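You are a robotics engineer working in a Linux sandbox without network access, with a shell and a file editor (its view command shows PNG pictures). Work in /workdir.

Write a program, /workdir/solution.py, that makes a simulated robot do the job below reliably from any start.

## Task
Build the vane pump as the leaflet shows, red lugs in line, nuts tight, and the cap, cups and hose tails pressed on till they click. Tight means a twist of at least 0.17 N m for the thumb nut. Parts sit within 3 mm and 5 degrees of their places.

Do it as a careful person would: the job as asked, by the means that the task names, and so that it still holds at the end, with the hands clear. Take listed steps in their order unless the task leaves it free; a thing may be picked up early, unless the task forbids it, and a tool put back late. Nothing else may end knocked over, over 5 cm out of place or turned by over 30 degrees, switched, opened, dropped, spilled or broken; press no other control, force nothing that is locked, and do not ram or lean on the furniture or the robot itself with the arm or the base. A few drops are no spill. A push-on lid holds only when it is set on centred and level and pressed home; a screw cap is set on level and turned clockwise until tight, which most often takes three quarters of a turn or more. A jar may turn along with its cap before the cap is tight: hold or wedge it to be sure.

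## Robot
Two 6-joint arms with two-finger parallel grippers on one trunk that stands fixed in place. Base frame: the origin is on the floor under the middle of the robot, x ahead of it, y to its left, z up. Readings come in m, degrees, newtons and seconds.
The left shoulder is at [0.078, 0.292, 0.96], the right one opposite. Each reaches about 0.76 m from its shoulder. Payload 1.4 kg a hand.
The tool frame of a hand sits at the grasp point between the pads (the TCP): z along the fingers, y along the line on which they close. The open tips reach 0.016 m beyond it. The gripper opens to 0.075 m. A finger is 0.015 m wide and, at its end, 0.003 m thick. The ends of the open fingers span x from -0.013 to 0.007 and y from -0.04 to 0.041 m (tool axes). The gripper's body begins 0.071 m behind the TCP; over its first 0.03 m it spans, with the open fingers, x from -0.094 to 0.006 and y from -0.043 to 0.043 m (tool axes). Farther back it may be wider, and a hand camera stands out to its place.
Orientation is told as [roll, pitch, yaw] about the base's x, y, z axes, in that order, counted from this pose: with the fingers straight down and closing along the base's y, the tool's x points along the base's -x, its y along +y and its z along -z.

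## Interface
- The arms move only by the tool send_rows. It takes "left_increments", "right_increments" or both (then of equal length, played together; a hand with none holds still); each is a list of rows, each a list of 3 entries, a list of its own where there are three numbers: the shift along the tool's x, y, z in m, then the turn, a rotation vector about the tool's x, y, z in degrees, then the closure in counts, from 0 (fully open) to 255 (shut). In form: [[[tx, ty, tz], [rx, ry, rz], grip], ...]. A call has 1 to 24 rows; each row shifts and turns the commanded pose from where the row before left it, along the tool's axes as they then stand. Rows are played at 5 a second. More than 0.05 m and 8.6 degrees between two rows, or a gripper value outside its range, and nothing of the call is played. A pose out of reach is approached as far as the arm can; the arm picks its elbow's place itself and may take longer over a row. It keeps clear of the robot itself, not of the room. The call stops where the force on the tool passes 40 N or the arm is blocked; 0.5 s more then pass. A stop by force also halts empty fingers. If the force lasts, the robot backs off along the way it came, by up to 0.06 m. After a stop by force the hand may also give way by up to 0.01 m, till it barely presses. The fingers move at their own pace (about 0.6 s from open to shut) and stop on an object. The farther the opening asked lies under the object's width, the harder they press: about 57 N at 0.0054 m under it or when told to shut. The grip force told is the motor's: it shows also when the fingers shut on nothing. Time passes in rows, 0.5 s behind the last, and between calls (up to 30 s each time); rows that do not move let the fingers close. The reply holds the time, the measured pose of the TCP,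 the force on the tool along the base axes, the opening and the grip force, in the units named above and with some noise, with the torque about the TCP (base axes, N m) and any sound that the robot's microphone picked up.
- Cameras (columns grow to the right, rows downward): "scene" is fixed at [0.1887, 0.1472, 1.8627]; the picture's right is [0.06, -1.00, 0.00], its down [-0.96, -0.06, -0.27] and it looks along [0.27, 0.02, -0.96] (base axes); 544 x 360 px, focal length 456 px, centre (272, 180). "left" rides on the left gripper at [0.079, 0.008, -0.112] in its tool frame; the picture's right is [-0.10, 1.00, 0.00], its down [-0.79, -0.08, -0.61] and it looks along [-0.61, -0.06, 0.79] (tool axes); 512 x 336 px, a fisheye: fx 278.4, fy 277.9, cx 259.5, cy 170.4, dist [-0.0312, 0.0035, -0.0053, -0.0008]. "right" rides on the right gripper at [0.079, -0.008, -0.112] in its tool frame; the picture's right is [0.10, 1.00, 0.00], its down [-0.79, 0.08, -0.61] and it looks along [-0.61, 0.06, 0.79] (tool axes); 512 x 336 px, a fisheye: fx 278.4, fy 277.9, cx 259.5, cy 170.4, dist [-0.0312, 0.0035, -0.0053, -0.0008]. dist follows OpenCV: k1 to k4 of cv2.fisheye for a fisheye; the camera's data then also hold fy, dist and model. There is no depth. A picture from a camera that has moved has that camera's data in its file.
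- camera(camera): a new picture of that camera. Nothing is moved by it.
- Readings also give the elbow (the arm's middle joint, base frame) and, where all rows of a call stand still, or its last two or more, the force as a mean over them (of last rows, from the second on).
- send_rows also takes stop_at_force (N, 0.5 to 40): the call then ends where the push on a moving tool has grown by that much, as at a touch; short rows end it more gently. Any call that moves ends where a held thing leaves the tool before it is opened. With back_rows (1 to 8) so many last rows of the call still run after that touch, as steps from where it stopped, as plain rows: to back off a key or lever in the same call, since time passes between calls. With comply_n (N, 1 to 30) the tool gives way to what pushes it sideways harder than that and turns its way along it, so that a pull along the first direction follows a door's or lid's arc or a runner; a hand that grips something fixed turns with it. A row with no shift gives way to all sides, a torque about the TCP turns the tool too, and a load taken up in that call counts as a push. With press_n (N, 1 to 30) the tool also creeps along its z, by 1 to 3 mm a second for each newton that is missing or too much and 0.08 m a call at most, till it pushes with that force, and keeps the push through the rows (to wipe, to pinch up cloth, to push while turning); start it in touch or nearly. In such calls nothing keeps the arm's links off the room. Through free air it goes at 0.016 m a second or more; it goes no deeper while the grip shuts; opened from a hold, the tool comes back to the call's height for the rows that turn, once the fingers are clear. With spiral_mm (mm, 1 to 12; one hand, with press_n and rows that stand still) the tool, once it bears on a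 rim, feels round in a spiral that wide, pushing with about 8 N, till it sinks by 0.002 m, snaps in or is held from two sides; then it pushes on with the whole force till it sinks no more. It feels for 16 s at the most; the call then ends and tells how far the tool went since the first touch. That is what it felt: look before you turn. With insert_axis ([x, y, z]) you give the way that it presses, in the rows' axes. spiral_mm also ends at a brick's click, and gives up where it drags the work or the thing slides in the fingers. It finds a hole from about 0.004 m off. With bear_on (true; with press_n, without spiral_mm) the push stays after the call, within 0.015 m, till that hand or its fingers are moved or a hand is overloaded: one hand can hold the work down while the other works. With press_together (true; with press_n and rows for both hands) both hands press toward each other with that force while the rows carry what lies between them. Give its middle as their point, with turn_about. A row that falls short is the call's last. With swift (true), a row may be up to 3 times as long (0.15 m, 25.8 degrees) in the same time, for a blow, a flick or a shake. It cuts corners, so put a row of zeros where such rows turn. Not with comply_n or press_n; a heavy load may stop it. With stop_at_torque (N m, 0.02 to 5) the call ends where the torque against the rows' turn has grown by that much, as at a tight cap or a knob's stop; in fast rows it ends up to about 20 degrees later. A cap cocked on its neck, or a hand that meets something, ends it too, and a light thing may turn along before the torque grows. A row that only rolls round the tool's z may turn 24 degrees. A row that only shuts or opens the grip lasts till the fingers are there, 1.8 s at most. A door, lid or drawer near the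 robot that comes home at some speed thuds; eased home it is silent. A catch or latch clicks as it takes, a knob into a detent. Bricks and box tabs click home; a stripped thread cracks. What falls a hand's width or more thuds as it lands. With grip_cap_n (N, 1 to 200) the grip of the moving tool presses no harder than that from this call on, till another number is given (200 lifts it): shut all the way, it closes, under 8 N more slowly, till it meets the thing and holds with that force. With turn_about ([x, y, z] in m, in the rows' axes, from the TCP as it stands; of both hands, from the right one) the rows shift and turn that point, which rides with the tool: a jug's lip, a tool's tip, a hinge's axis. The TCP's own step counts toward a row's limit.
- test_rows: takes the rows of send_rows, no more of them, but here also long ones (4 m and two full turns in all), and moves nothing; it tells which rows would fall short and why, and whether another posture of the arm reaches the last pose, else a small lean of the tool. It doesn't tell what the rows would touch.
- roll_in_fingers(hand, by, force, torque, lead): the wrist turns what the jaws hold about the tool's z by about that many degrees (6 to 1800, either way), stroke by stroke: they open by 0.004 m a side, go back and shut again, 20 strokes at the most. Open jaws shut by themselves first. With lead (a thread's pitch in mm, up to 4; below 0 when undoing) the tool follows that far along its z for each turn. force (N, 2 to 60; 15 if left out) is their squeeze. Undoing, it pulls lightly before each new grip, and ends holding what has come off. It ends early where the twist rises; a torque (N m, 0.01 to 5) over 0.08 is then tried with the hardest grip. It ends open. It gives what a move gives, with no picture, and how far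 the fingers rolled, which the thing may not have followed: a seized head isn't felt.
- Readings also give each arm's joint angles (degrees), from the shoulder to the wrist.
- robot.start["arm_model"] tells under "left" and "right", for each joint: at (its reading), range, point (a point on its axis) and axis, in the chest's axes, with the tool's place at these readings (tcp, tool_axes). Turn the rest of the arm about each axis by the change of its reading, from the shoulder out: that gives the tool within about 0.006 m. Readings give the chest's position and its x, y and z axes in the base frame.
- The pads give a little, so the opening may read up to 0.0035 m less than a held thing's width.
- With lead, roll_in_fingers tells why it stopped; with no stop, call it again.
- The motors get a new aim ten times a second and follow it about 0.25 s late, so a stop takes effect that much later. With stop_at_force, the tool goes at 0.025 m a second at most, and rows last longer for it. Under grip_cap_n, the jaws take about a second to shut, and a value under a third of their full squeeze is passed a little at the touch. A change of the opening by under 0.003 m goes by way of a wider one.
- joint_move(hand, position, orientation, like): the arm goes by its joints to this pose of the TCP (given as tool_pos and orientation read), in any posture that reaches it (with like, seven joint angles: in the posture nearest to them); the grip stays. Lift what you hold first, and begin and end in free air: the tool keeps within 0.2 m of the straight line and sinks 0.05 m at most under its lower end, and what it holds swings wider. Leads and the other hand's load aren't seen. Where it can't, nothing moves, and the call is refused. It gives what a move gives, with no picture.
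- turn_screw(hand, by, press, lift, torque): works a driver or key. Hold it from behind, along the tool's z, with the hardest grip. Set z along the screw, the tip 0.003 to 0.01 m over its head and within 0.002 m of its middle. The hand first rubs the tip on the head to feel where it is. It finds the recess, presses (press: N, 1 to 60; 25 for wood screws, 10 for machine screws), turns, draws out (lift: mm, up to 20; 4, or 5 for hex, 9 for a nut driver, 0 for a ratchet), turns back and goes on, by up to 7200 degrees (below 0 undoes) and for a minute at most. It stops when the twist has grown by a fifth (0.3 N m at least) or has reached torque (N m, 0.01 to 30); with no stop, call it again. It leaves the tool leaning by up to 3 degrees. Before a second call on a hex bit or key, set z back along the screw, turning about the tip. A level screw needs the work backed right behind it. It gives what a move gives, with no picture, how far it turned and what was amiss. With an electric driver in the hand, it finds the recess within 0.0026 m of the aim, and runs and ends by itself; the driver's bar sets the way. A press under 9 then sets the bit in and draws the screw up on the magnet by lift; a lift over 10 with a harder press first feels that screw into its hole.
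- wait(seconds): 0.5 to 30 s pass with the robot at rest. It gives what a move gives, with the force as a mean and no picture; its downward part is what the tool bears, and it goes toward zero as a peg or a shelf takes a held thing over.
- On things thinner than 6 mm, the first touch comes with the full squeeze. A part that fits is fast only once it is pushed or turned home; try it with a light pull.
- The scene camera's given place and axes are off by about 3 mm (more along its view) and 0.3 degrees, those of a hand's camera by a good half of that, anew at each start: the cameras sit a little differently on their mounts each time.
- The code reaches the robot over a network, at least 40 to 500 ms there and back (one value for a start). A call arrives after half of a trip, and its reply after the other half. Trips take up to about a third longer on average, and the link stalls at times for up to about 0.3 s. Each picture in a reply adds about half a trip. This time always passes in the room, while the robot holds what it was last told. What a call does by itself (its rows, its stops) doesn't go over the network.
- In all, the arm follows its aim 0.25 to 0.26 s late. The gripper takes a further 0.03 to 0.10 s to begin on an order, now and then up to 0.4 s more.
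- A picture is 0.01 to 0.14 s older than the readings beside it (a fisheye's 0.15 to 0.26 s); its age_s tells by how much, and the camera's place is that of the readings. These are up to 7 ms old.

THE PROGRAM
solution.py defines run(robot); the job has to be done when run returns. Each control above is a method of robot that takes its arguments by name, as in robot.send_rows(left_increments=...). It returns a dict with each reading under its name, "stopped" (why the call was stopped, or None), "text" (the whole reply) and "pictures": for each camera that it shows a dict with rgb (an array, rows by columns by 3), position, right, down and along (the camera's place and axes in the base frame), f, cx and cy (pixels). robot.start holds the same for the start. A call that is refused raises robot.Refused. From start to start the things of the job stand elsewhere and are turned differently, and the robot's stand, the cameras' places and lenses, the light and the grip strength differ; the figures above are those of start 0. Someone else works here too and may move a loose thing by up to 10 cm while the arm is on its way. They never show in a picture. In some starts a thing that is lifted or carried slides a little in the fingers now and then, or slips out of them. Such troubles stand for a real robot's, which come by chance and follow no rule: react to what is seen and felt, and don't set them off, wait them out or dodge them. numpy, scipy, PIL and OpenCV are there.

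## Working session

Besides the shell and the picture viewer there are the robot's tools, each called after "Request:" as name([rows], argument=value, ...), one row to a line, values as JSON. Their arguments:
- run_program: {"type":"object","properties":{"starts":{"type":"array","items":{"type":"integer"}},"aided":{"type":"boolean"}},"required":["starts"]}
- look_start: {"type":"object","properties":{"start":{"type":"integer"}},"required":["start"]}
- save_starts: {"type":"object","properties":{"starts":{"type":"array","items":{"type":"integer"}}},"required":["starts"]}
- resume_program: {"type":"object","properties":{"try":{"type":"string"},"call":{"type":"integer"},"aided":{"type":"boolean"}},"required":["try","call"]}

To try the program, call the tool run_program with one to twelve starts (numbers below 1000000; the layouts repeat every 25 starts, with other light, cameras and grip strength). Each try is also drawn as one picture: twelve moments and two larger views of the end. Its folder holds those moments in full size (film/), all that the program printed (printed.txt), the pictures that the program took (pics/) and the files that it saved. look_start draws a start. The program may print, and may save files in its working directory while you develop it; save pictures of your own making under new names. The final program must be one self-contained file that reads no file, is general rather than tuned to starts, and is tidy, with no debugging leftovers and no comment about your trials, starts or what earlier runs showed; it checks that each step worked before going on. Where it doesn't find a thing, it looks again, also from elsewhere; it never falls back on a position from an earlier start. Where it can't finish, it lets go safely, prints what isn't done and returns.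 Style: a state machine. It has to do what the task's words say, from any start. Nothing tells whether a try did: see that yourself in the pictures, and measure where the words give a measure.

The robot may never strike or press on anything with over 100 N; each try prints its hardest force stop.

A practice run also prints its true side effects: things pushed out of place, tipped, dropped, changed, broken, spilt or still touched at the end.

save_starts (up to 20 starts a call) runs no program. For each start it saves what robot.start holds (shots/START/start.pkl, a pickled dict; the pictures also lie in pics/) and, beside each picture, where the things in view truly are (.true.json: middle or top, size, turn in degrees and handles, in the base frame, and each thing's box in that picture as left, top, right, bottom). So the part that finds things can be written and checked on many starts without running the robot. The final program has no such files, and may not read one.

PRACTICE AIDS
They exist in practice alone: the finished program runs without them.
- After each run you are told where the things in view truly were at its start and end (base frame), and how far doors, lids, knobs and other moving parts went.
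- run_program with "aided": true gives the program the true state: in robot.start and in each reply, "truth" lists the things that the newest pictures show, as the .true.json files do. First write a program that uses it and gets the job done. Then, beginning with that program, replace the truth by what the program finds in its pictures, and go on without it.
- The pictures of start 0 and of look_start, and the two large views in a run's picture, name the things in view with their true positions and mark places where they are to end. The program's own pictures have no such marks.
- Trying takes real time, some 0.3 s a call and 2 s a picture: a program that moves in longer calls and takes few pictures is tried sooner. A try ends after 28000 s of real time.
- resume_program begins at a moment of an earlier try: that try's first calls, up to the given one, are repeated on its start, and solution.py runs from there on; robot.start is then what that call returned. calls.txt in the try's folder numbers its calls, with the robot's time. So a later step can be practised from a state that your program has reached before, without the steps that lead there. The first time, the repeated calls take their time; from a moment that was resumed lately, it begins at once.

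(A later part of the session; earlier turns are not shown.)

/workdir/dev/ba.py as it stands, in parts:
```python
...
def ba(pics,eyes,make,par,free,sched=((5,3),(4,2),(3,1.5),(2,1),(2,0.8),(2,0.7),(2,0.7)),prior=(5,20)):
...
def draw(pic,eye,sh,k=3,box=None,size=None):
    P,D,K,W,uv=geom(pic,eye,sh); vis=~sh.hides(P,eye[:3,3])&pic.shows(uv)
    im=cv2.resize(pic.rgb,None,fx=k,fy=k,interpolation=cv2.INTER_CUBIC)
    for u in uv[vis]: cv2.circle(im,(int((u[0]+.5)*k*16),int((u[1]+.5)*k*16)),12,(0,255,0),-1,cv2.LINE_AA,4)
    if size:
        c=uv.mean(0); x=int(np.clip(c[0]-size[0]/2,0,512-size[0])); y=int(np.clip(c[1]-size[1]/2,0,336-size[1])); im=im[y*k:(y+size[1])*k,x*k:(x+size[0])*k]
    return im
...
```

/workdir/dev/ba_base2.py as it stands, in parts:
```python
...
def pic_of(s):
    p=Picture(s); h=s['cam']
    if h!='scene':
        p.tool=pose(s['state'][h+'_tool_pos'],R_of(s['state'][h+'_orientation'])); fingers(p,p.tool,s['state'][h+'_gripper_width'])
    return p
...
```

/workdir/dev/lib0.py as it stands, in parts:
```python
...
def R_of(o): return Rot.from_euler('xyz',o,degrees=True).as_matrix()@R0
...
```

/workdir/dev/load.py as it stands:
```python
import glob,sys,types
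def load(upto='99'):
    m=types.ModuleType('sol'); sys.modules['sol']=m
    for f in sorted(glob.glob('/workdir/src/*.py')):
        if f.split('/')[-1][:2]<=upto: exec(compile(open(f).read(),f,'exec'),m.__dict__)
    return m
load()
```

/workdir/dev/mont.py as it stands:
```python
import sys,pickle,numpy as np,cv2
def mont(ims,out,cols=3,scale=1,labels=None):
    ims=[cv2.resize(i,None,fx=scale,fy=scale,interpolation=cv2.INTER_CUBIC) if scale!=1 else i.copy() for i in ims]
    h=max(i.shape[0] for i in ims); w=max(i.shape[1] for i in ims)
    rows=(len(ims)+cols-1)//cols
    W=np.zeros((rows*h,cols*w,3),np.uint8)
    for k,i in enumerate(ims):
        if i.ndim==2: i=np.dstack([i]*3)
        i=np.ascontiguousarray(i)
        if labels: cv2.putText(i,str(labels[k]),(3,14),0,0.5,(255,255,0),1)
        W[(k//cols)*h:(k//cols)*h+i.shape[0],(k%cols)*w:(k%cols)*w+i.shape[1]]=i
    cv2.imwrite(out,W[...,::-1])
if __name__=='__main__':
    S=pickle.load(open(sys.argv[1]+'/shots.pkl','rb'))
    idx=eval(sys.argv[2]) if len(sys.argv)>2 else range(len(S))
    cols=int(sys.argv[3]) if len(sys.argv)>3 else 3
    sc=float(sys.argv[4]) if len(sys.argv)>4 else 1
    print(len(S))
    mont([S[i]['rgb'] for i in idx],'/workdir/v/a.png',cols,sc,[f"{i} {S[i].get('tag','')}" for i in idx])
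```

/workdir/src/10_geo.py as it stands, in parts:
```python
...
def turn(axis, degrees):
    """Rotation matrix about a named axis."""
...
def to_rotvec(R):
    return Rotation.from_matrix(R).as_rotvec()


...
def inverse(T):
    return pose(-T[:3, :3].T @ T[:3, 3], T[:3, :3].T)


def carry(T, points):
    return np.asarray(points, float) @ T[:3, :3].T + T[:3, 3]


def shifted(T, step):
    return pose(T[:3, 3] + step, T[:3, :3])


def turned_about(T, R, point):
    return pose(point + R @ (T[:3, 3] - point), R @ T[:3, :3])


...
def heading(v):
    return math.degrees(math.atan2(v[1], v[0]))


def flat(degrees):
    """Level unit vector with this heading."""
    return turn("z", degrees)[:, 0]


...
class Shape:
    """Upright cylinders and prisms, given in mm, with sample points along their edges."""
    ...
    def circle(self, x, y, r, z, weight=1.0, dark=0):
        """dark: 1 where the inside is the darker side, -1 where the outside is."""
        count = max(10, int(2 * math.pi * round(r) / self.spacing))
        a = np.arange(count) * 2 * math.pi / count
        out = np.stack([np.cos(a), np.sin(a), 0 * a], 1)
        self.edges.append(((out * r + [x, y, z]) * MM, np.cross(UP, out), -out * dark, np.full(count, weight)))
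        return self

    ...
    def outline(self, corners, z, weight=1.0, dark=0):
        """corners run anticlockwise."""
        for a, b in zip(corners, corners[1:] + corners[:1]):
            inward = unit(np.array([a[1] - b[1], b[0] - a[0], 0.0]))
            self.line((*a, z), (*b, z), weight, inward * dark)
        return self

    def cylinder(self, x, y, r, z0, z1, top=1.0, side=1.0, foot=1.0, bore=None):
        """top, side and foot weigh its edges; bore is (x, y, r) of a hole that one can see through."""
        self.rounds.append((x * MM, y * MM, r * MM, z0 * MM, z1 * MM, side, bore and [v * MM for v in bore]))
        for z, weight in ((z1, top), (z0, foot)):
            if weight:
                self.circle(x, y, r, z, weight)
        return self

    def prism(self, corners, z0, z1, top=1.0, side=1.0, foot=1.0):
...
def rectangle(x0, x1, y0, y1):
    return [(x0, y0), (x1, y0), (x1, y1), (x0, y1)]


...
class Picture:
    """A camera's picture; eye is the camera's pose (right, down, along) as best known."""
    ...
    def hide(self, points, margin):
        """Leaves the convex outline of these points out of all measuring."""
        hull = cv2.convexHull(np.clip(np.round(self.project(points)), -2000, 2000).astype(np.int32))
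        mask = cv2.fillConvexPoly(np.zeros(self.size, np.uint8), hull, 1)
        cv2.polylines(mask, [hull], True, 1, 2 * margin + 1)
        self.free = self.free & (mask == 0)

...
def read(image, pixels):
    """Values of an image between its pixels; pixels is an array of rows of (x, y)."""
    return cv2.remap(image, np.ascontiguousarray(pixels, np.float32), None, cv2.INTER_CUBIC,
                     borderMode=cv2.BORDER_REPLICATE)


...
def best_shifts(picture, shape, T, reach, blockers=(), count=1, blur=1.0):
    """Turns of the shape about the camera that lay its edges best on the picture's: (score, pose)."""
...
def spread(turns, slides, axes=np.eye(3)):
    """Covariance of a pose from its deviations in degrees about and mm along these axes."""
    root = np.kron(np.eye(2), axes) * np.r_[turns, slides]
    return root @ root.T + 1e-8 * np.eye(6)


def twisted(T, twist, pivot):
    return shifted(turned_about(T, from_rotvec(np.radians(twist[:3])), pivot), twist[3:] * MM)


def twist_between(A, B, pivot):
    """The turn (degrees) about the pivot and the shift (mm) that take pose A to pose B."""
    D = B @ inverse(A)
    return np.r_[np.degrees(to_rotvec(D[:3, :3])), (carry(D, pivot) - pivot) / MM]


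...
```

```bash
cd /workdir
cat > src/20_arm.py <<'E'


# ---------------------------------------------------------------- the arm's geometry

SIGN = {"left": 1, "right": -1}
UPPER_ARM, FOREARM, WRIST, ELBOW_BEND = 0.264, 0.2523, 0.0738, 13.75
WRIST_TO_TCP = np.array([0.044, 0.0, 0.1665])
FINGERS_DOWN = np.diag([-1.0, 1.0, -1.0])
LOWEST = np.array([-140.0, -80.0, 26.0, -86.0, 5.0, -115.0])
HIGHEST = np.array([140.0, 112.0, 168.0, 86.0, 175.0, 115.0])


def arm_axis(side):
    return np.array([0.06, 0.3 * SIGN[side], 0.96])


def tool_pose(side, q):
    """The TCP's pose for six joint angles."""
    s = SIGN[side]
    slopes = np.radians([q[1], q[1] + q[2] - ELBOW_BEND, q[1] + q[2] + q[3]])
    links = np.array([UPPER_ARM, FOREARM, WRIST])
    swivel = turn("z", -s * q[0])
    R = swivel @ turn("y", sum(q[1:4]) - 180) @ turn("x", s * (q[4] - 90)) @ turn("z", s * q[5]) @ FINGERS_DOWN
    wrist = swivel @ [0.02 + links @ np.sin(slopes), 0, links @ np.cos(slopes)]
    return pose(arm_axis(side) + wrist + R @ WRIST_TO_TCP, R)


def joint_angles(side, T):
    """Joint angles for one or many poses; out of reach, the elbow's angle falls below its range."""
    s = SIGN[side]
    wrist = T[..., :3, 3] - T[..., :3, :3] @ WRIST_TO_TCP - arm_axis(side)
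    swivel = np.arctan2(wrist[..., 1], wrist[..., 0])
    R, c, n = T[..., :3, :3] @ FINGERS_DOWN, np.cos(swivel)[..., None], np.sin(swivel)[..., None]
    out, across = c * R[..., 0, :] + n * R[..., 1, :], c * R[..., 1, :] - n * R[..., 0, :]
    slope = np.arctan2(out[..., 2], R[..., 2, 2]) + math.pi
    r = np.hypot(wrist[..., 0], wrist[..., 1]) - 0.02 - WRIST * np.sin(slope)
    z = wrist[..., 2] - WRIST * np.cos(slope)
    elbow = np.arccos(np.clip((r * r + z * z - UPPER_ARM ** 2 - FOREARM ** 2) / (2 * UPPER_ARM * FOREARM), -1, 1))
    shoulder = np.arctan2(r, z) - np.arctan2(FOREARM * np.sin(elbow), UPPER_ARM + FOREARM * np.cos(elbow))
    q = np.stack([-s * swivel, shoulder, elbow, slope - shoulder - elbow,
                  -s * np.arcsin(np.clip(across[..., 2], -1, 1)), s * np.arctan2(across[..., 0], across[..., 1])], -1)
    return np.degrees(q) + [0, 0, ELBOW_BEND, -ELBOW_BEND, 90, 0]


def joint_room(q):
    """Degrees left to the nearest joint limit."""
    return np.minimum(q - LOWEST, HIGHEST - q).min(-1)


def hand_axes(yaw, lean):
    """Tool axes with level closing line, the fingers leaning toward the heading yaw."""
    return turn("z", yaw) @ turn("y", -lean) @ FINGERS_DOWN


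def nominal_mount(side):
    angles = [-37.77, 0, 90 + 5.6 * SIGN[side]]
    return pose([0.0788, 0.00782 * SIGN[side], -0.1132], Rotation.from_euler("xyz", angles, degrees=True).as_matrix())


# The finger's corners as the hand camera sees them, in mm: x, distance from the inner face, z.
FINGER_TIP, FINGER_KINK, FINGER_SHOULDER = (7.53, 1.7, 11.27), (7.9, 6.2, -15.4), (8.08, 21.41, -52.13)
FINGER_BACK = (-6.43, 0, 16.38), (-45.76, 0, -42.97)


def finger_points(corners, sign, width):
    return (np.array(corners, float) + [0, width / 2, 0]) * [1, sign, 1]


def finger_outline(width):
    """Edges of both fingers that stand out against the bench."""
    shape = Shape(2.5)
    for sign in (1, -1):
        tip, kink, shoulder, a, b = finger_points([FINGER_TIP, FINGER_KINK, FINGER_SHOULDER, *FINGER_BACK], sign, width)
        for start, end, inward in ((tip, kink, -sign), (kink, shoulder, -sign), (a, b, sign)):
            shape.line(start + 0.1 * (end - start), start + 0.9 * (end - start), dark=(0, inward, 0))
        shape.line(tip - [0, 0.8 * sign, 0], tip - [0, 0.2 * sign, 0], 2.0, (0, 0, -1))
    return shape


def gripper_outlines(width):
    """Convex pieces of the gripper that cover part of its camera's picture, in mm."""
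    for sign in (1, -1):
        yield finger_points([FINGER_TIP, FINGER_KINK, (8, 0, 11), (8, 0, -15), FINGER_BACK[0], (-27, 0, -15)], sign, width)
        yield finger_points([FINGER_KINK, FINGER_SHOULDER, (8, 0, -15), (-27, 0, -15), (6, 24, -64), (6, 0, -66),
                             (-62, 0, -66), (-30, 24, -70)], sign, width)
    for y in range(-48, 48, 16):
        yield np.array([(x, y + step, z) for x in (9, -90) for step in (0, 16) for z in (-74, -110)])
    for y in (-24, -4, 16):
        yield np.array([(x, y + step - width / 2, z) for x in (8, -8) for step in (0, 22) for z in (-62, -76)])


# ---------------------------------------------------------------- one arm

class Arm:
    """Moves one arm by its true poses and takes its pictures."""

    LAG = np.array([0.25, 0.7, 0.55, 0.28, 0.3, 0.25])

    def __init__(self, robot, side):
        self.robot, self.side = robot, side
        self.errors = np.zeros(9)
        self.mount = nominal_mount(side)
        self.grip = 0
        self.note(robot.start)
        self.aim = self.reading

    def note(self, reply):
        self.reply, self.stopped = reply, reply["stopped"]
        R = Rotation.from_euler("xyz", reply[self.side + "_orientation"], degrees=True).as_matrix()
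        self.reading = pose(reply[self.side + "_tool_pos"], R @ FINGERS_DOWN)
        self.force = np.array(reply.get(self.side + "_mean force", reply[self.side + "_wrist_force"]))
        self.torque = np.array(reply[self.side + "_wrist_torque"])
        self.width = reply[self.side + "_gripper_width"] / MM
        self.squeeze = reply[self.side + "_grasp_force"]

    def misreading(self, q, errors=None):
        """Degrees by which the links lie off the joints' readings: a fixed part and a sag."""
        errors = self.errors if errors is None else errors
        levers = np.sin(np.radians([q[1], q[1] + q[2] - ELBOW_BEND, q[1] + q[2] + q[3]]))
        loads = np.cumsum((levers * [0.8, 0.5, 0.2])[::-1])[::-1]
        return errors[:6] + np.r_[0, errors[6:] * loads, 0, 0]

    def true_pose(self, reading, errors=None):
        q = joint_angles(self.side, reading)
        return tool_pose(self.side, q + self.misreading(q, errors)) @ inverse(tool_pose(self.side, q)) @ reading

    @property
    def pose(self):
        return self.true_pose(self.reading)

    def joints_for(self, T):
        """What the joints must read for the tool to lie truly at T."""
        q = joint_angles(self.side, T)
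        return q - (self.misreading(q) if q.ndim == 1 else self.errors[:6])

    def picture(self, data=None):
        picture = Picture(data or self.robot.camera(camera=self.side)["pictures"][self.side])
        picture.reading = picture.eye @ inverse(nominal_mount(self.side))
        picture.tool = self.true_pose(picture.reading)
        picture.eye = picture.tool @ self.mount
        picture.arm = self
        for piece in gripper_outlines(self.width):
            picture.hide(carry(picture.tool, piece * MM), 3)
        return picture

    def find_mount(self, data):
        """Fits the camera's place on the hand to the open fingers in its picture."""
        picture, shape = Picture(data), finger_outline(self.width)
        picture.eye = self.mount
        loose = spread([0.15] * 3, [0.9, 0.9, 2.2], self.mount[:3, :3])
        start = best_shifts(picture, shape, np.eye(4), 8)[0][1]
        fit = Fit(picture, shape, np.eye(4), loose, self.mount[:3, 3], start, reach=8)
        fit = Fit(picture, shape, np.eye(4), loose, self.mount[:3, 3], fit.pose, reach=4)
        if fit.support > 0.6:
            self.mount = inverse(fit.pose) @ self.mount
        return fit

    def play(self, aims, grip=None, **options):
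        """Sends the commanded pose through these poses; ends early at a stop."""
        self.grip = self.grip if grip is None else int(np.clip(round(grip), 0, 255))
        steps, last = [], self.aim
        for aim in aims:
            twist = twist_between(last, aim, last[:3, 3])
            count = max(1, math.ceil(max(np.linalg.norm(twist[:3]) / 8.4, np.linalg.norm(twist[3:]) / 49)))
            steps += [twisted(last, twist * (k + 1) / count, last[:3, 3]) for k in range(count)]
            last = aim
        for first in range(0, len(steps), 24):
            chain = [self.aim] + steps[first:first + 24]
            moves = [inverse(a) @ b for a, b in zip(chain, chain[1:])]
            rows = [[m[:3, 3].round(7).tolist(), np.degrees(to_rotvec(m[:3, :3])).round(5).tolist(), self.grip]
                    for m in moves]
            self.note(self.robot.send_rows(**{self.side + "_increments": rows}, **options))
            self.aim = self.reading if self.stopped else chain[-1]
            if self.stopped:
                return False
        return True

    def reach(self, path, rest=1, grip=None, **options):
        """Follows joint angles as they shall read, leading each moving joint by its friction lag."""
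        held = joint_angles(self.side, self.reading)
        lead = np.clip(joint_angles(self.side, self.aim) - held, -self.LAG, self.LAG)
        aims = []
        for q in path:
            share = np.clip(np.abs(q - held) / 0.3, 0, 1)
            lead = lead + share * (np.sign(q - held) * self.LAG - lead)
            aims.append(tool_pose(self.side, q + lead))
            held = q
        return self.play(aims + aims[-1:] * rest, grip, **options)

    def line(self, T, pace=20.0):
        """Joint angles along the straight way to T, pace mm a row at the most."""
        start = self.pose
        twist = twist_between(start, T, start[:3, 3])
        count = max(1, math.ceil(max(np.linalg.norm(twist[:3]) * 3, np.linalg.norm(twist[3:])) / pace))
        return [self.joints_for(twisted(start, twist * (k + 1) / count, start[:3, 3])) for k in range(count)]

    def move(self, T, pace=20.0, **options):
        return self.reach(self.line(T, pace), **options)

    def open_to(self, width, rows=3, **options):
        return self.play([self.aim] * rows, 255 * (1 - width / 75), **options)

    def sweep(self, start, end):
        """Joint angles from one posture to another, the tool's height changing evenly."""
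        a, b = tool_pose(self.side, start), tool_pose(self.side, end)
        count = math.ceil(max(np.abs(end - start).max() / 5.5, np.linalg.norm(b[:3, 3] - a[:3, 3]) / 0.035, 1))
        path = []
        for t in np.arange(1, count + 1) / count:
            q = start + t * (end - start)
            T = tool_pose(self.side, q)
            level = joint_angles(self.side, shifted(T, UP * max(0.0, a[2, 3] + t * (b[2, 3] - a[2, 3]) - T[2, 3])))
            path.append(level if joint_room(level) > 0 else q)
        return path
E
cat > src/30_parts.py <<'E'


# ---------------------------------------------------------------- the pump and its parts, in mm

DECK, HOUSING, BOLT_CIRCLE, SHAFT_X, WING = 17.5, 51.2, 41.5, -3.5, 88.0
PORT_X, POST_X, POST_SEAT, POST_TOP, STUD_TOP, SHAFT_TOP = -37.6, 14.5, 29.5, 52.0, 98.6, 105.5
STUDS = [flat(a)[:2] * BOLT_CIRCLE for a in (0, 120, 240)]
DOWELS = [flat(a)[:2] * BOLT_CIRCLE for a in (60, -60)]


def base_shape():
    shape = Shape(2.5).prism(rectangle(-65.6, 58.2, -115, 115), 0, DECK, 0, 0, 0)
    for z in (0, DECK):
        for a, b in (((-65.6, -104), (-65.6, 104)), ((58.2, -104), (58.2, 104)),
                     ((-56, 115), (48, 115)), ((-56, -115), (48, -115))):
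            shape.line((*a, z), (*b, z))
    shape.cylinder(0, 0, 52, DECK, HOUSING, side=0).prism(rectangle(-55.8, -51.5, -5.8, 5.8), DECK, 50.2)
    for y in (WING, -WING):
        shape.circle(PORT_X, y, 5.1, DECK, dark=1).outline(rectangle(-62.6, -50.2, y - 13.1, y + 13.1), DECK)
        shape.cylinder(POST_X, y, 19.9, DECK, 23.4, side=0).cylinder(POST_X, y, 13.6, 23.4, POST_SEAT, side=0)
        shape.cylinder(POST_X, y, 3.75, POST_SEAT, POST_TOP, foot=0)
    for hole in DOWELS:
        shape.circle(*hole, 4.0, HOUSING, dark=1)
    for stud in STUDS:
        shape.cylinder(*stud, 2.9, HOUSING, STUD_TOP, foot=0)
    shape.prism(rectangle(SHAFT_X - 5.3, SHAFT_X + 5.3, -5.3, 5.3), HOUSING, 78.8)
    return shape.cylinder(SHAFT_X, 0, 4.9, 78.8, SHAFT_TOP, foot=0)
E
cat > dev/t2.py <<'E'
import load; from sol import *
import pickle,kin0
from mont import mont
np.set_printoptions(linewidth=220,suppress=True,precision=2)
rng=np.random.default_rng(0)
for h in SIGN:
    q=np.array([10,20,90,30,70,40.])+rng.normal(0,10,6); T=tool_pose(h,q); print(np.abs(T-pose(*kin0.fk(h,q))).max(),np.abs(joint_angles(h,T)-q).max(),joint_angles(h,np.array([T,T])).shape)
class Rb: pass
g,M=pickle.load(open('fing.pkl','rb')); E=[]; ims=[]
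for s in range(25):
    r=Rb(); r.start=pickle.load(open(f'/workdir/shots/{s}/start.pkl','rb'))
    for h in SIGN:
        a=Arm(r,h); f=a.find_mount(r.start['pictures'][h]); m=twist_between(np.eye(4),inverse(nominal_mount(h))@a.mount,np.zeros(3)); E.append(np.r_[m-M[(s,h)],f.support])
        if s in (7,9):
            p=a.picture(r.start['pictures'][h]); im=p.rgb.copy(); im[cv2.morphologyEx(p.free.astype(np.uint8),cv2.MORPH_GRADIENT,np.ones((2,2)))>0]=(255,0,255); ims.append(im)
            x=[x for x in pickle.load(open(f'/workdir/runs/010_start{s}/shots.pkl','rb')) if x['cam']==h][3]; a.width=0
            p=a.picture(x); im=p.rgb.copy(); im[cv2.morphologyEx(p.free.astype(np.uint8),cv2.MORPH_GRADIENT,np.ones((2,2)))>0]=(255,0,255); ims.append(im)
E=np.array(E); print(E.mean(0),E.std(0),E.min(0),E.max(0))
mont(ims[:6],'/workdir/v/a.png',3,1.2)
E
cd dev; python3 t2.py
```

```text
2.220446049250313e-16 1.7763568394002505e-14 (2, 6)
1.1102230246251565e-16 2.842170943040401e-14 (2, 6)
[ 0.   -0.02 -0.02  0.08 -0.01 -0.01  0.91] [0.06 0.06 0.06 0.2  0.14 0.14 0.02] [-0.11 -0.19 -0.15 -0.41 -0.28 -0.34  0.84] [0.13 0.12 0.1  0.66 0.37 0.28 0.94]
```

View /workdir/v/a.png

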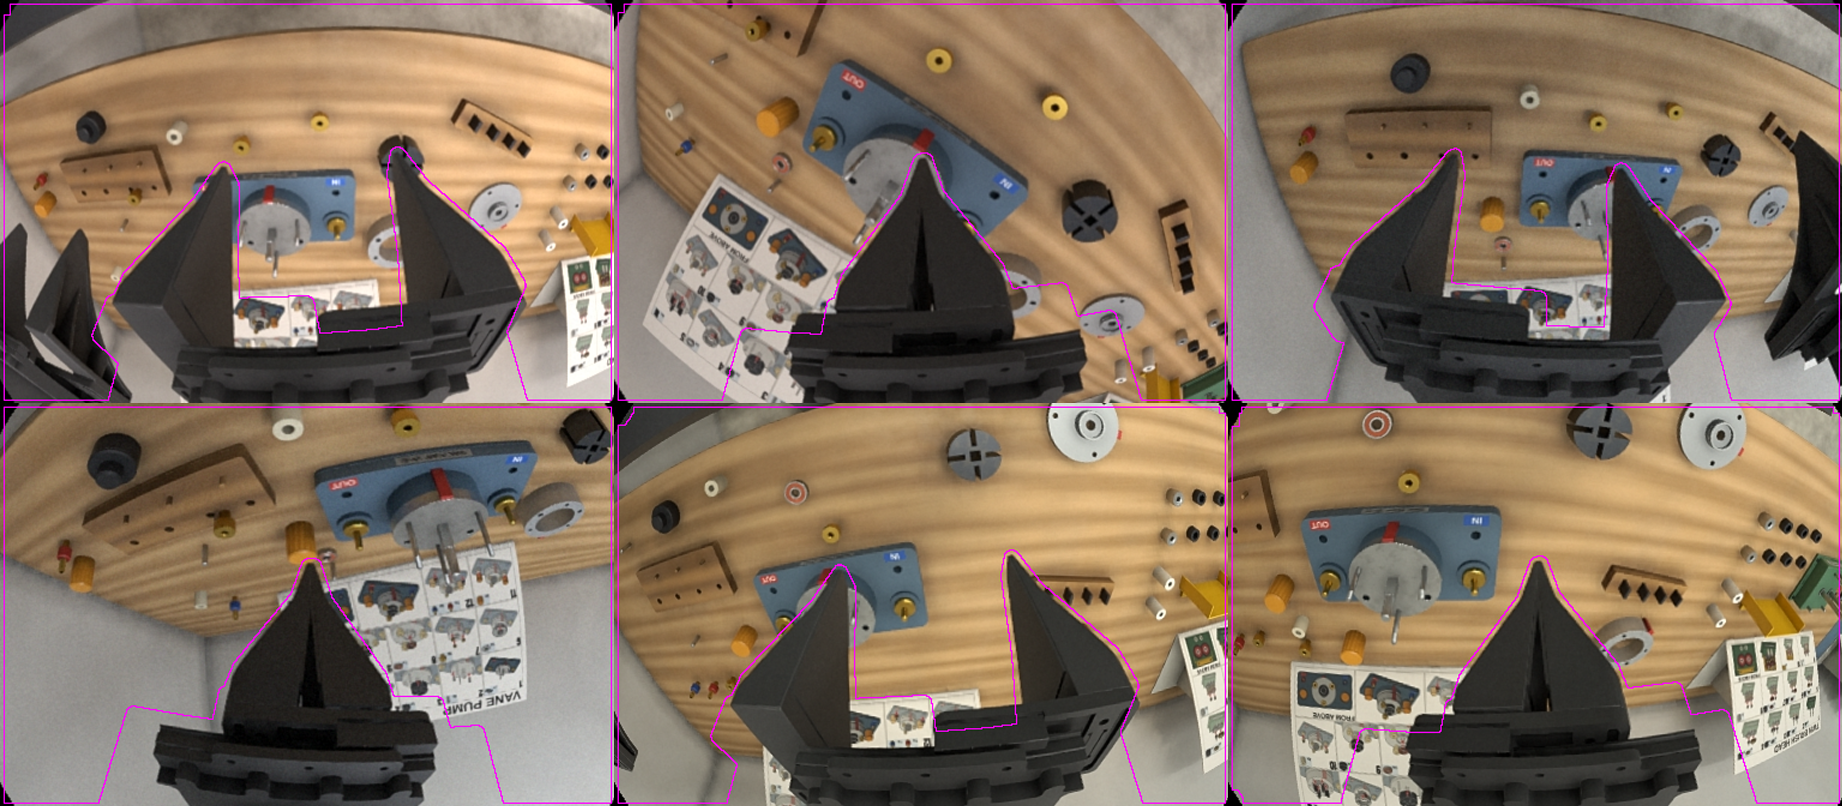

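```bash
cd /workdir; python3 - <<'E'
import re
s=open('src/20_arm.py').read()
s=s.replace('def gripper_outlines(width):','def gripper_outlines(side, width):').replace('gripper_outlines(self.width)','gripper_outlines(self.side, self.width)')
s=s.replace('''    for y in range(-48, 48, 16):
        yield np.array([(x, y + step, z) for x in (9, -90) for step in (0, 16) for z in (-74, -110)])
    for y in (-24, -4, 16):
        yield np.array([(x, y + step - width / 2, z) for x in (8, -8) for step in (0, 22) for z in (-62, -76)])
''','''    for y in range(-42, 42, 14):
        yield np.array([(x, y + step, z) for x in (6, -90) for step in (0, 14) for z in (-74.5, -110)])
    for y in (-20, -1, 18):
        yield np.array([(x, (width / 2 - y - step) * SIGN[side], z)
                        for x in (6, -8) for step in (0, 19) for z in (-64, -76)])
''')
open('src/20_arm.py','w').write(s)
E
cat > src/40_cal.py <<'E'


# ---------------------------------------------------------------- learning where the hands truly are

class Calibration:
    """Finds the pump's place and both arms' misreadings from the hand cameras' views of the pump."""

    USUAL = np.array([0, 0, 0, 0, 0, 0, 0.0, 0.0, 0.0])
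    DEVIATION = np.array([0.5, 0.7, 0.7, 3.0, 2.0, 2.0, 0.5, 0.5, 0.5])
    MOUNT_DEVIATION = np.array([0.12, 0.12, 0.12, 0.3, 0.3, 0.4])

    def __init__(self, arms, pump):
        self.arms, self.views = arms, []
        self.mounts = [arm.mount for arm in arms]
        self.prior = np.r_[np.tile(np.r_[self.USUAL, np.zeros(6)], 2), pump[:2, 3] / MM, heading(pump[:, 0])]
        self.firmness = np.diag(np.r_[np.tile(np.r_[self.DEVIATION, self.MOUNT_DEVIATION], 2), 50, 50, 10] ** -2.0)
        self.values, self.covariance = self.prior.copy(), np.linalg.inv(self.firmness)

    def pump_of(self, values):
        return pose([values[30] * MM, values[31] * MM, TABLE], turn("z", values[32]))

    @property
    def pump(self):
        return self.pump_of(self.values)

    def mount_of(self, k, values):
        return twisted(self.mounts[k], values[15 * k + 9:15 * k + 15], self.mounts[k][:3, 3])

    def seen_pump(self, arm, reading, values):
        """The pump's pose in the camera's axes."""
        k = self.arms.index(arm)
        return inverse(arm.true_pose(reading, values[15 * k:15 * k + 9]) @ self.mount_of(k, values)) @ self.pump_of(values)

    def linearised(self, arm, reading):
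        k, here = self.arms.index(arm), self.seen_pump(arm, reading, self.values)
        rates = np.zeros((6, 33))
        for i in [*range(15 * k, 15 * k + 15), 30, 31, 32]:
            moved = self.seen_pump(arm, reading, self.values + 0.01 * np.eye(33)[i])
            rates[:, i] = twist_between(here, moved, np.zeros(3)) / 0.01
        return here, rates

    def doubt(self, picture):
        """Covariance of the pump's pose about the camera, as this picture will show it."""
        rates, axes = self.linearised(picture.arm, picture.reading)[1], np.kron(np.eye(2), picture.eye[:3, :3])
        return axes @ rates @ self.covariance @ rates.T @ axes.T + spread([0.25] * 3, [1.0] * 3)

    def add(self, picture, fit):
        axes = np.kron(np.eye(2), picture.eye[:3, :3])
        noise = axes.T @ np.linalg.inv(fit.information) @ axes * 4 + spread([0.07] * 3, [0.3] * 3)
        self.views.append({"arm": picture.arm, "reading": picture.reading, "weight": np.linalg.inv(noise),
                           "seen": inverse(picture.eye) @ fit.pose, "at": self.values + 99})
        for _ in range(3):
            self.solve()
        for k, arm in enumerate(self.arms):
            arm.errors, arm.mount = self.values[15 * k:15 * k + 9], self.mount_of(k, self.values)

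    def solve(self):
        firmness, pull = self.firmness.copy(), self.firmness @ (self.prior - self.values)
        for view in self.views:
            if np.abs(view["at"] - self.values).max() > 1:
                here, view["rates"] = self.linearised(view["arm"], view["reading"])
                view["at"], view["miss"] = self.values, twist_between(here, view["seen"], np.zeros(3))
                view.setdefault("fresh", True)
            miss = view["miss"] - view["rates"] @ (self.values - view["at"])
            trust = 1.0 if view["fresh"] else 1 / (1 + miss @ view["weight"] @ miss / 25)
            view["fresh"] = False
            firmness += trust * view["rates"].T @ view["weight"] @ view["rates"]
            pull += trust * view["rates"].T @ view["weight"] @ miss
        self.covariance = np.linalg.inv(firmness)
        self.values = self.values + self.covariance @ pull


def locate(picture, shape, expected, doubt, blockers=()):
    """The best fit of a large shape whose pose about the camera is in doubt by this covariance."""
    eye = picture.eye[:3, 3]
    loose = math.sqrt(np.diag(doubt)[:3].max()) + math.sqrt(np.diag(doubt)[3:].max()) / 4
    starts = [(1.0, expected)]
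    if loose > 0.8:
        turns = (0,) if loose < 1.5 else (-5, -2.5, 0, 2.5, 5)
        starts = [found for a in turns for found in best_shifts(
            picture, shape, turned_about(expected, turn("z", a), expected[:3, 3]), min(50, int(15 * loose)), blockers,
            blur=1.5)]
    starts = sorted(starts, key=lambda found: -found[0])[:3]
    fits = [Fit(picture, shape, expected, doubt * 4, eye, start, blockers, 6) for _, start in starts]
    return Fit(picture, shape, expected, doubt * 16, eye, max(fits, key=lambda fit: fit.support).pose, blockers)
E
cat > dev/t3.py <<'E'
import load; from sol import *
import pickle,time
from lib0 import R_of
np.set_printoptions(linewidth=220,suppress=True,precision=2)
class Rb: pass
sh=base_shape(); ALL=[]
for s,b in {8:(0.447,-0.012),9:(0.451,0.004),7:(0.505,-0.005)}.items():
    r=Rb(); r.start=pickle.load(open(f'/workdir/shots/{s}/start.pkl','rb')); arms=[Arm(r,h) for h in SIGN]
    for a in arms: a.find_mount(r.start['pictures'][a.side])
    C=Calibration(arms,pose([*b,TABLE])); C.covariance[30:,30:]/=25
    S=pickle.load(open(f'/workdir/runs/010_start{s}/shots.pkl','rb'))[1:]; t=time.time(); E=[]
    for i,x in enumerate(S):
        a=arms[x['cam']=='right']; a.width=0; p=a.picture(x); f=locate(p,sh,C.pump,C.doubt(p))
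        e=twist_between(C.pump,f.pose,p.tool[:3,3]); E.append(np.r_[e,f.support,f.seen])
        if i%26<5: print(i,E[-1])
        if f.support>.6 and f.seen>200: C.add(p,f); ALL.append((s,x,f.pose,p.eye))
        if i in (4,30): print(' early',a.errors,'z',a.true_pose(pose([0.4024,-0.3329,0.7729],R_of([-.6,-.6,0])))[2,3]*1e3 if a.side=='right' else '')
    E=np.array(E); print(s,time.time()-t,'pump',C.values[30:],'pred err',np.r_[E[6:26],E[32:]].std(0),E[:,6].min())
    print(C.values[:30].reshape(2,15)); print(np.sqrt(np.diag(C.covariance)))
    print('touch',arms[1].true_pose(pose([0.4024,-0.3329,0.7729],R_of([-.6,-.6,0])))[:3,2:]*1e3)
pickle.dump(ALL,open('views.pkl','wb'))
E
cd dev; python3 t3.py
```

```text
0 [ -1.74  -0.19  -1.     4.02   3.06   2.68   0.8  916.  ]
1 [ -0.34  -0.07  -0.05   0.87   1.54  -0.29   0.68 833.  ]
2 [  0.3   -0.05   0.17   0.18   1.19  -0.19   0.8  953.  ]
3 [ -0.24   0.02   0.04  -2.14   0.38  -0.78   0.77 901.  ]
4 [   0.07    0.35    0.05    0.78    0.32    2.11    0.78 1036.  ]
 early [ 0.01 -0.4   0.24  0.75  1.44  0.63  0.45  0.34  0.28] z 
26 [  -0.6     2.9    -2.81    1.59   -8.56    2.36    0.87 1035.  ]
27 [  0.24   0.24   0.19  -0.15   0.66  -0.73   0.83 981.  ]
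28 [  0.4    0.31   0.25  -1.48   2.32   1.01   0.85 823.  ]
29 [  -0.01   -0.01   -0.11    1.28   -0.62    0.05    0.82 1068.  ]
30 [ -0.     0.41  -0.07  -0.84  -1.68  -0.34   0.83 746.  ]
 early [ 1.65 -0.53  0.61 -3.08  0.89 -1.77  0.15  0.27  0.11] z 771.3841852045459
8 6.44617223739624 pump [453.84   2.99   1.3 ] pred err [  0.16   0.15   0.13   0.71   0.79   0.7    0.06 103.58] 0.648915369456635
[[-0.71  0.23 -0.24  0.62  1.55  1.08  0.11  0.96  0.84 -0.09 -0.09 -0.02 -0.3   0.02 -0.87]
 [ 1.59 -0.34  0.09 -3.    0.88 -1.96  0.41  0.45  0.61  0.04 -0.01 -0.04 -0.02  0.1  -0.87]]
[0.06 0.19 0.26 0.09 0.05 0.11 0.11 0.39 0.43 0.04 0.04 0.1  0.18 0.23 0.3  0.06 0.19 0.25 0.1  0.05 0.11 0.12 0.37 0.43 0.04 0.04 0.1  0.18 0.23 0.33 0.35 0.51 0.07]
touch [[  57.02  413.8 ]
 [ -28.1  -328.03]
 [-997.98  770.25]]
0 [ -4.51  -1.49   2.16  -4.02  30.19   8.85   0.85 932.  ]
1 [  0.33   0.09  -0.04  -0.75   2.44  -0.11   0.8  923.  ]
2 [  -0.12   -0.56   -0.24   -1.81   -4.08   -0.13    0.86 1025.  ]
3 [   0.35   -0.15    0.08    0.65    1.82    0.17    0.81 1089.  ]
4 [ -0.16   0.37  -0.3   -1.32  -0.    -0.02   0.77 881.  ]
 early [ 0.02  0.14  0.27  3.13  1.92 -2.93  0.23  0.48  0.34] z 
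26 [   1.3     0.17   -1.64   14.21   -3.23    2.9     0.81 1018.  ]
27 [  0.11   0.2    0.37   0.25   0.32   0.49   0.85 742.  ]
28 [ -0.1    0.49   0.07   1.57  -0.93  -0.85   0.89 535.  ]
29 [ -0.14   0.12   0.25   1.52   1.18   0.84   0.82 921.  ]
30 [   0.04    0.43    0.24   -0.88    0.48    0.24    0.85 1041.  ]
 early [ 1.48 -0.33  0.35  0.47  0.57 -0.65  0.23  0.41  0.19] z 772.6033157273345
9 8.219407320022583 pump [439.37  52.49   0.85] pred err [  0.18   0.18   0.13   0.92   1.15   0.87   0.04 136.49] 0.7485894180453995
[[-0.37  0.24 -0.19  3.27  1.85 -2.17  0.15  1.22  1.31 -0.09 -0.03 -0.02  0.06  0.09  0.19]
 [ 1.4  -0.27 -0.05  0.46  0.47 -1.02  0.49  0.96  1.06  0.07 -0.17 -0.01  0.4   0.   -0.29]]
[0.08 0.2  0.27 0.1  0.04 0.12 0.12 0.38 0.43 0.04 0.04 0.1  0.18 0.23 0.3  0.07 0.22 0.28 0.11 0.04 0.12 0.14 0.39 0.44 0.04 0.04 0.1  0.19 0.23 0.32 0.43 0.6  0.09]
touch [[  -6.51  398.3 ]
 [ -17.46 -326.38]
 [-999.83  771.46]]
0 [   1.25    1.19   -2.04    0.04    5.84    0.93    0.84 1056.  ]
1 [ -0.03   0.55  -0.12  -6.65   0.94  -0.66   0.73 977.  ]
2 [   0.33    0.02    0.05    0.65    1.13   -1.05    0.8  1096.  ]
3 [ -0.21   0.26  -0.32  -0.93  -2.52   0.58   0.84 840.  ]
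4 [ -0.11   0.19  -0.04  -0.01   0.7    1.08   0.83 876.  ]
 early [ 0.   -0.1  -0.44 -1.85  0.46  1.81  0.48  0.06  0.23] z 
26 [ -2.94   2.75   0.88  -4.54  -3.34  -4.27   0.85 761.  ]
27 [ -0.04   0.04  -0.23   0.27   0.53   0.13   0.83 881.  ]
28 [ -0.26  -0.14   0.19   0.09   0.78   1.     0.81 897.  ]
29 [  -0.39   -0.16    0.04    0.07   -0.69   -0.26    0.86 1062.  ]
30 [  0.48  -0.12  -0.01  -0.43  -1.37   0.45   0.78 662.  ]
 early [-0.27 -0.8   0.49 -3.78 -1.85  0.24  0.28  0.13 -0.03] z 772.2431982878447
7 6.464899063110352 pump [512.75   1.71   0.72] pred err [ 0.13  0.14  0.13  0.61  0.87  0.48  0.04 90.51] 0.6972789580568454
[[-0.96 -0.38 -0.07 -2.06  0.39  1.88  0.19  0.86  0.9  -0.04  0.04 -0.06 -0.2   0.15 -0.27]
 [-0.16 -0.59  0.24 -3.89 -1.84  0.41  0.3   0.33  0.5   0.06  0.11  0.    0.26 -0.02 -0.78]]
[0.07 0.2  0.26 0.09 0.04 0.12 0.13 0.37 0.43 0.04 0.04 0.1  0.17 0.22 0.31 0.07 0.18 0.26 0.09 0.05 0.12 0.11 0.39 0.43 0.04 0.04 0.1  0.18 0.23 0.3  0.35 0.62 0.07]
touch [[  79.72  417.62]
 [  15.96 -329.46]
 [-996.69  771.32]]
```

```bash
cd /workdir/dev; sed -i 's/USUAL = np.array(.*/USUAL = np.array([0, 0, 0, 0, 0, 0, 0.3, 0.75, 0.85])/; s/DEVIATION = np.array(\[0.5, 0.7, 0.7, 3.0, 2.0, 2.0, 0.5, 0.5, 0.5\])/DEVIATION = np.array([1.2, 0.6, 0.6, 3.0, 2.0, 2.0, 0.25, 0.4, 0.4])/' ../src/40_cal.py
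cat > ba_base3.py <<'E'
from ba import *
def make(g):
    s=Shape(2.5)
    x0,x1,y1=g['x0'],g['x1'],g['y1']
    s.prism(rectangle(x0,x1,-y1,y1),0,g['zp'],0,0,0)
    for z in (g['zp'],0):
      for a,b in (((x0,-104),(x0,104)),((x1,-104),(x1,104)),((-56,y1),(48,y1)),((-56,-y1),(48,-y1))): s.line((*a,z),(*b,z))
    s.cylinder(0,0,g['hr'],g['zp'],g['zh'],side=0)
    for sg in (1,-1):
        s.circle(g['px'],sg*g['py'],g['pr'],g['zp'],dark=1)
        s.circle(41.5/2,sg*41.5*.866025,g['dr'],g['zh'],dark=1)
        s.cylinder(g['fx'],sg*g['fy'],g['fr0'],g['zp'],g['fz0'],side=0)
        s.cylinder(g['fx'],sg*g['fy'],g['fr1'],g['fz0'],g['fz1'],side=0)
        s.cylinder(g['fx'],sg*g['fy'],g['fr2'],g['fz1'],g['fz2'],foot=0)
        s.outline(rectangle(g['lx0'],g['lx1'],sg*g['ly']-g['lw'],sg*g['ly']+g['lw']),g['zp'])
    for a in (0,120,240): s.cylinder(*(flat(a)[:2]*41.5),g['sr'],g['zh'],g['zs'],foot=0)
    e=g['ecc']; q=g['sq']
    s.prism(rectangle(e-q,e+q,-q,q),g['zh'],g['zq'])
    s.cylinder(e,0,g['shr'],g['zq'],g['zsh'],foot=0)
    s.prism(rectangle(g['lug'],-51.5,-g['lugw'],g['lugw']),g['zp'],g['lugz'])
    return s
par=dict(hr=51.9,x0=-65.6,x1=58.2,y1=115,zp=17.5,zh=51.2,px=-37.6,py=88,fy=88,ly=88,pr=5.1,dr=4.0,fx=14.5,fr0=19.9,fz0=23.4,fr1=13.6,fz1=29.5,fr2=3.75,fz2=52,lx0=-62.6,lx1=-50.2,lw=13.1,sr=2.9,zs=98.6,ecc=-3.5,sq=5.3,zq=78.8,shr=4.9,zsh=105.5,lug=-55.8,lugw=5.8,lugz=50.2)
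from ba_base2 import pic_of
V=pickle.load(open('views.pkl','rb')); L=[(pic_of(x),inverse(T)@eye) for s,x,T,eye in V]
L.sort(key=lambda l:np.linalg.norm(l[1][:3,3])); L=L[:60]
par,eyes=ba([l[0] for l in L],[l[1] for l in L],make,par,list(par),((3,1.5),(3,1.5),(2,1),(2,0.8),(2,0.7),(2,0.7)))
mont([draw(L[i][0],eyes[i],make(par),3,size=(330,230)) for i in (0,1,2,4)],'/workdir/v/a.png',2)
E
python3 ba_base3.py | head -1
```

```text
hr=51.95(0.01) x0=-65.54(0.02) x1=58.16(0.03) y1=114.82(0.03) zp=17.45(0.03) zh=51.18(0.04) px=-37.59(0.03) py=87.94(0.03) fy=88.02(0.02) ly=88.03(0.03) pr=5.11(0.02) dr=3.93(0.02) fx=14.49(0.02) fr0=19.88(0.02) fz0=23.44(0.04) fr1=13.64(0.01) fz1=29.47(0.04) fr2=3.73(0.01) fz2=51.92(0.06) lx0=-62.55(0.03) lx1=-50.14(0.03) lw=13.10(0.02) sr=2.89(0.01) zs=98.49(0.06) ecc=-3.48(0.02) sq=5.33(0.01) zq=78.72(0.08) shr=4.92(0.02) zsh=105.40(0.06) lug=-55.65(0.03) lugw=5.85(0.02) lugz=50.07(0.07)
```

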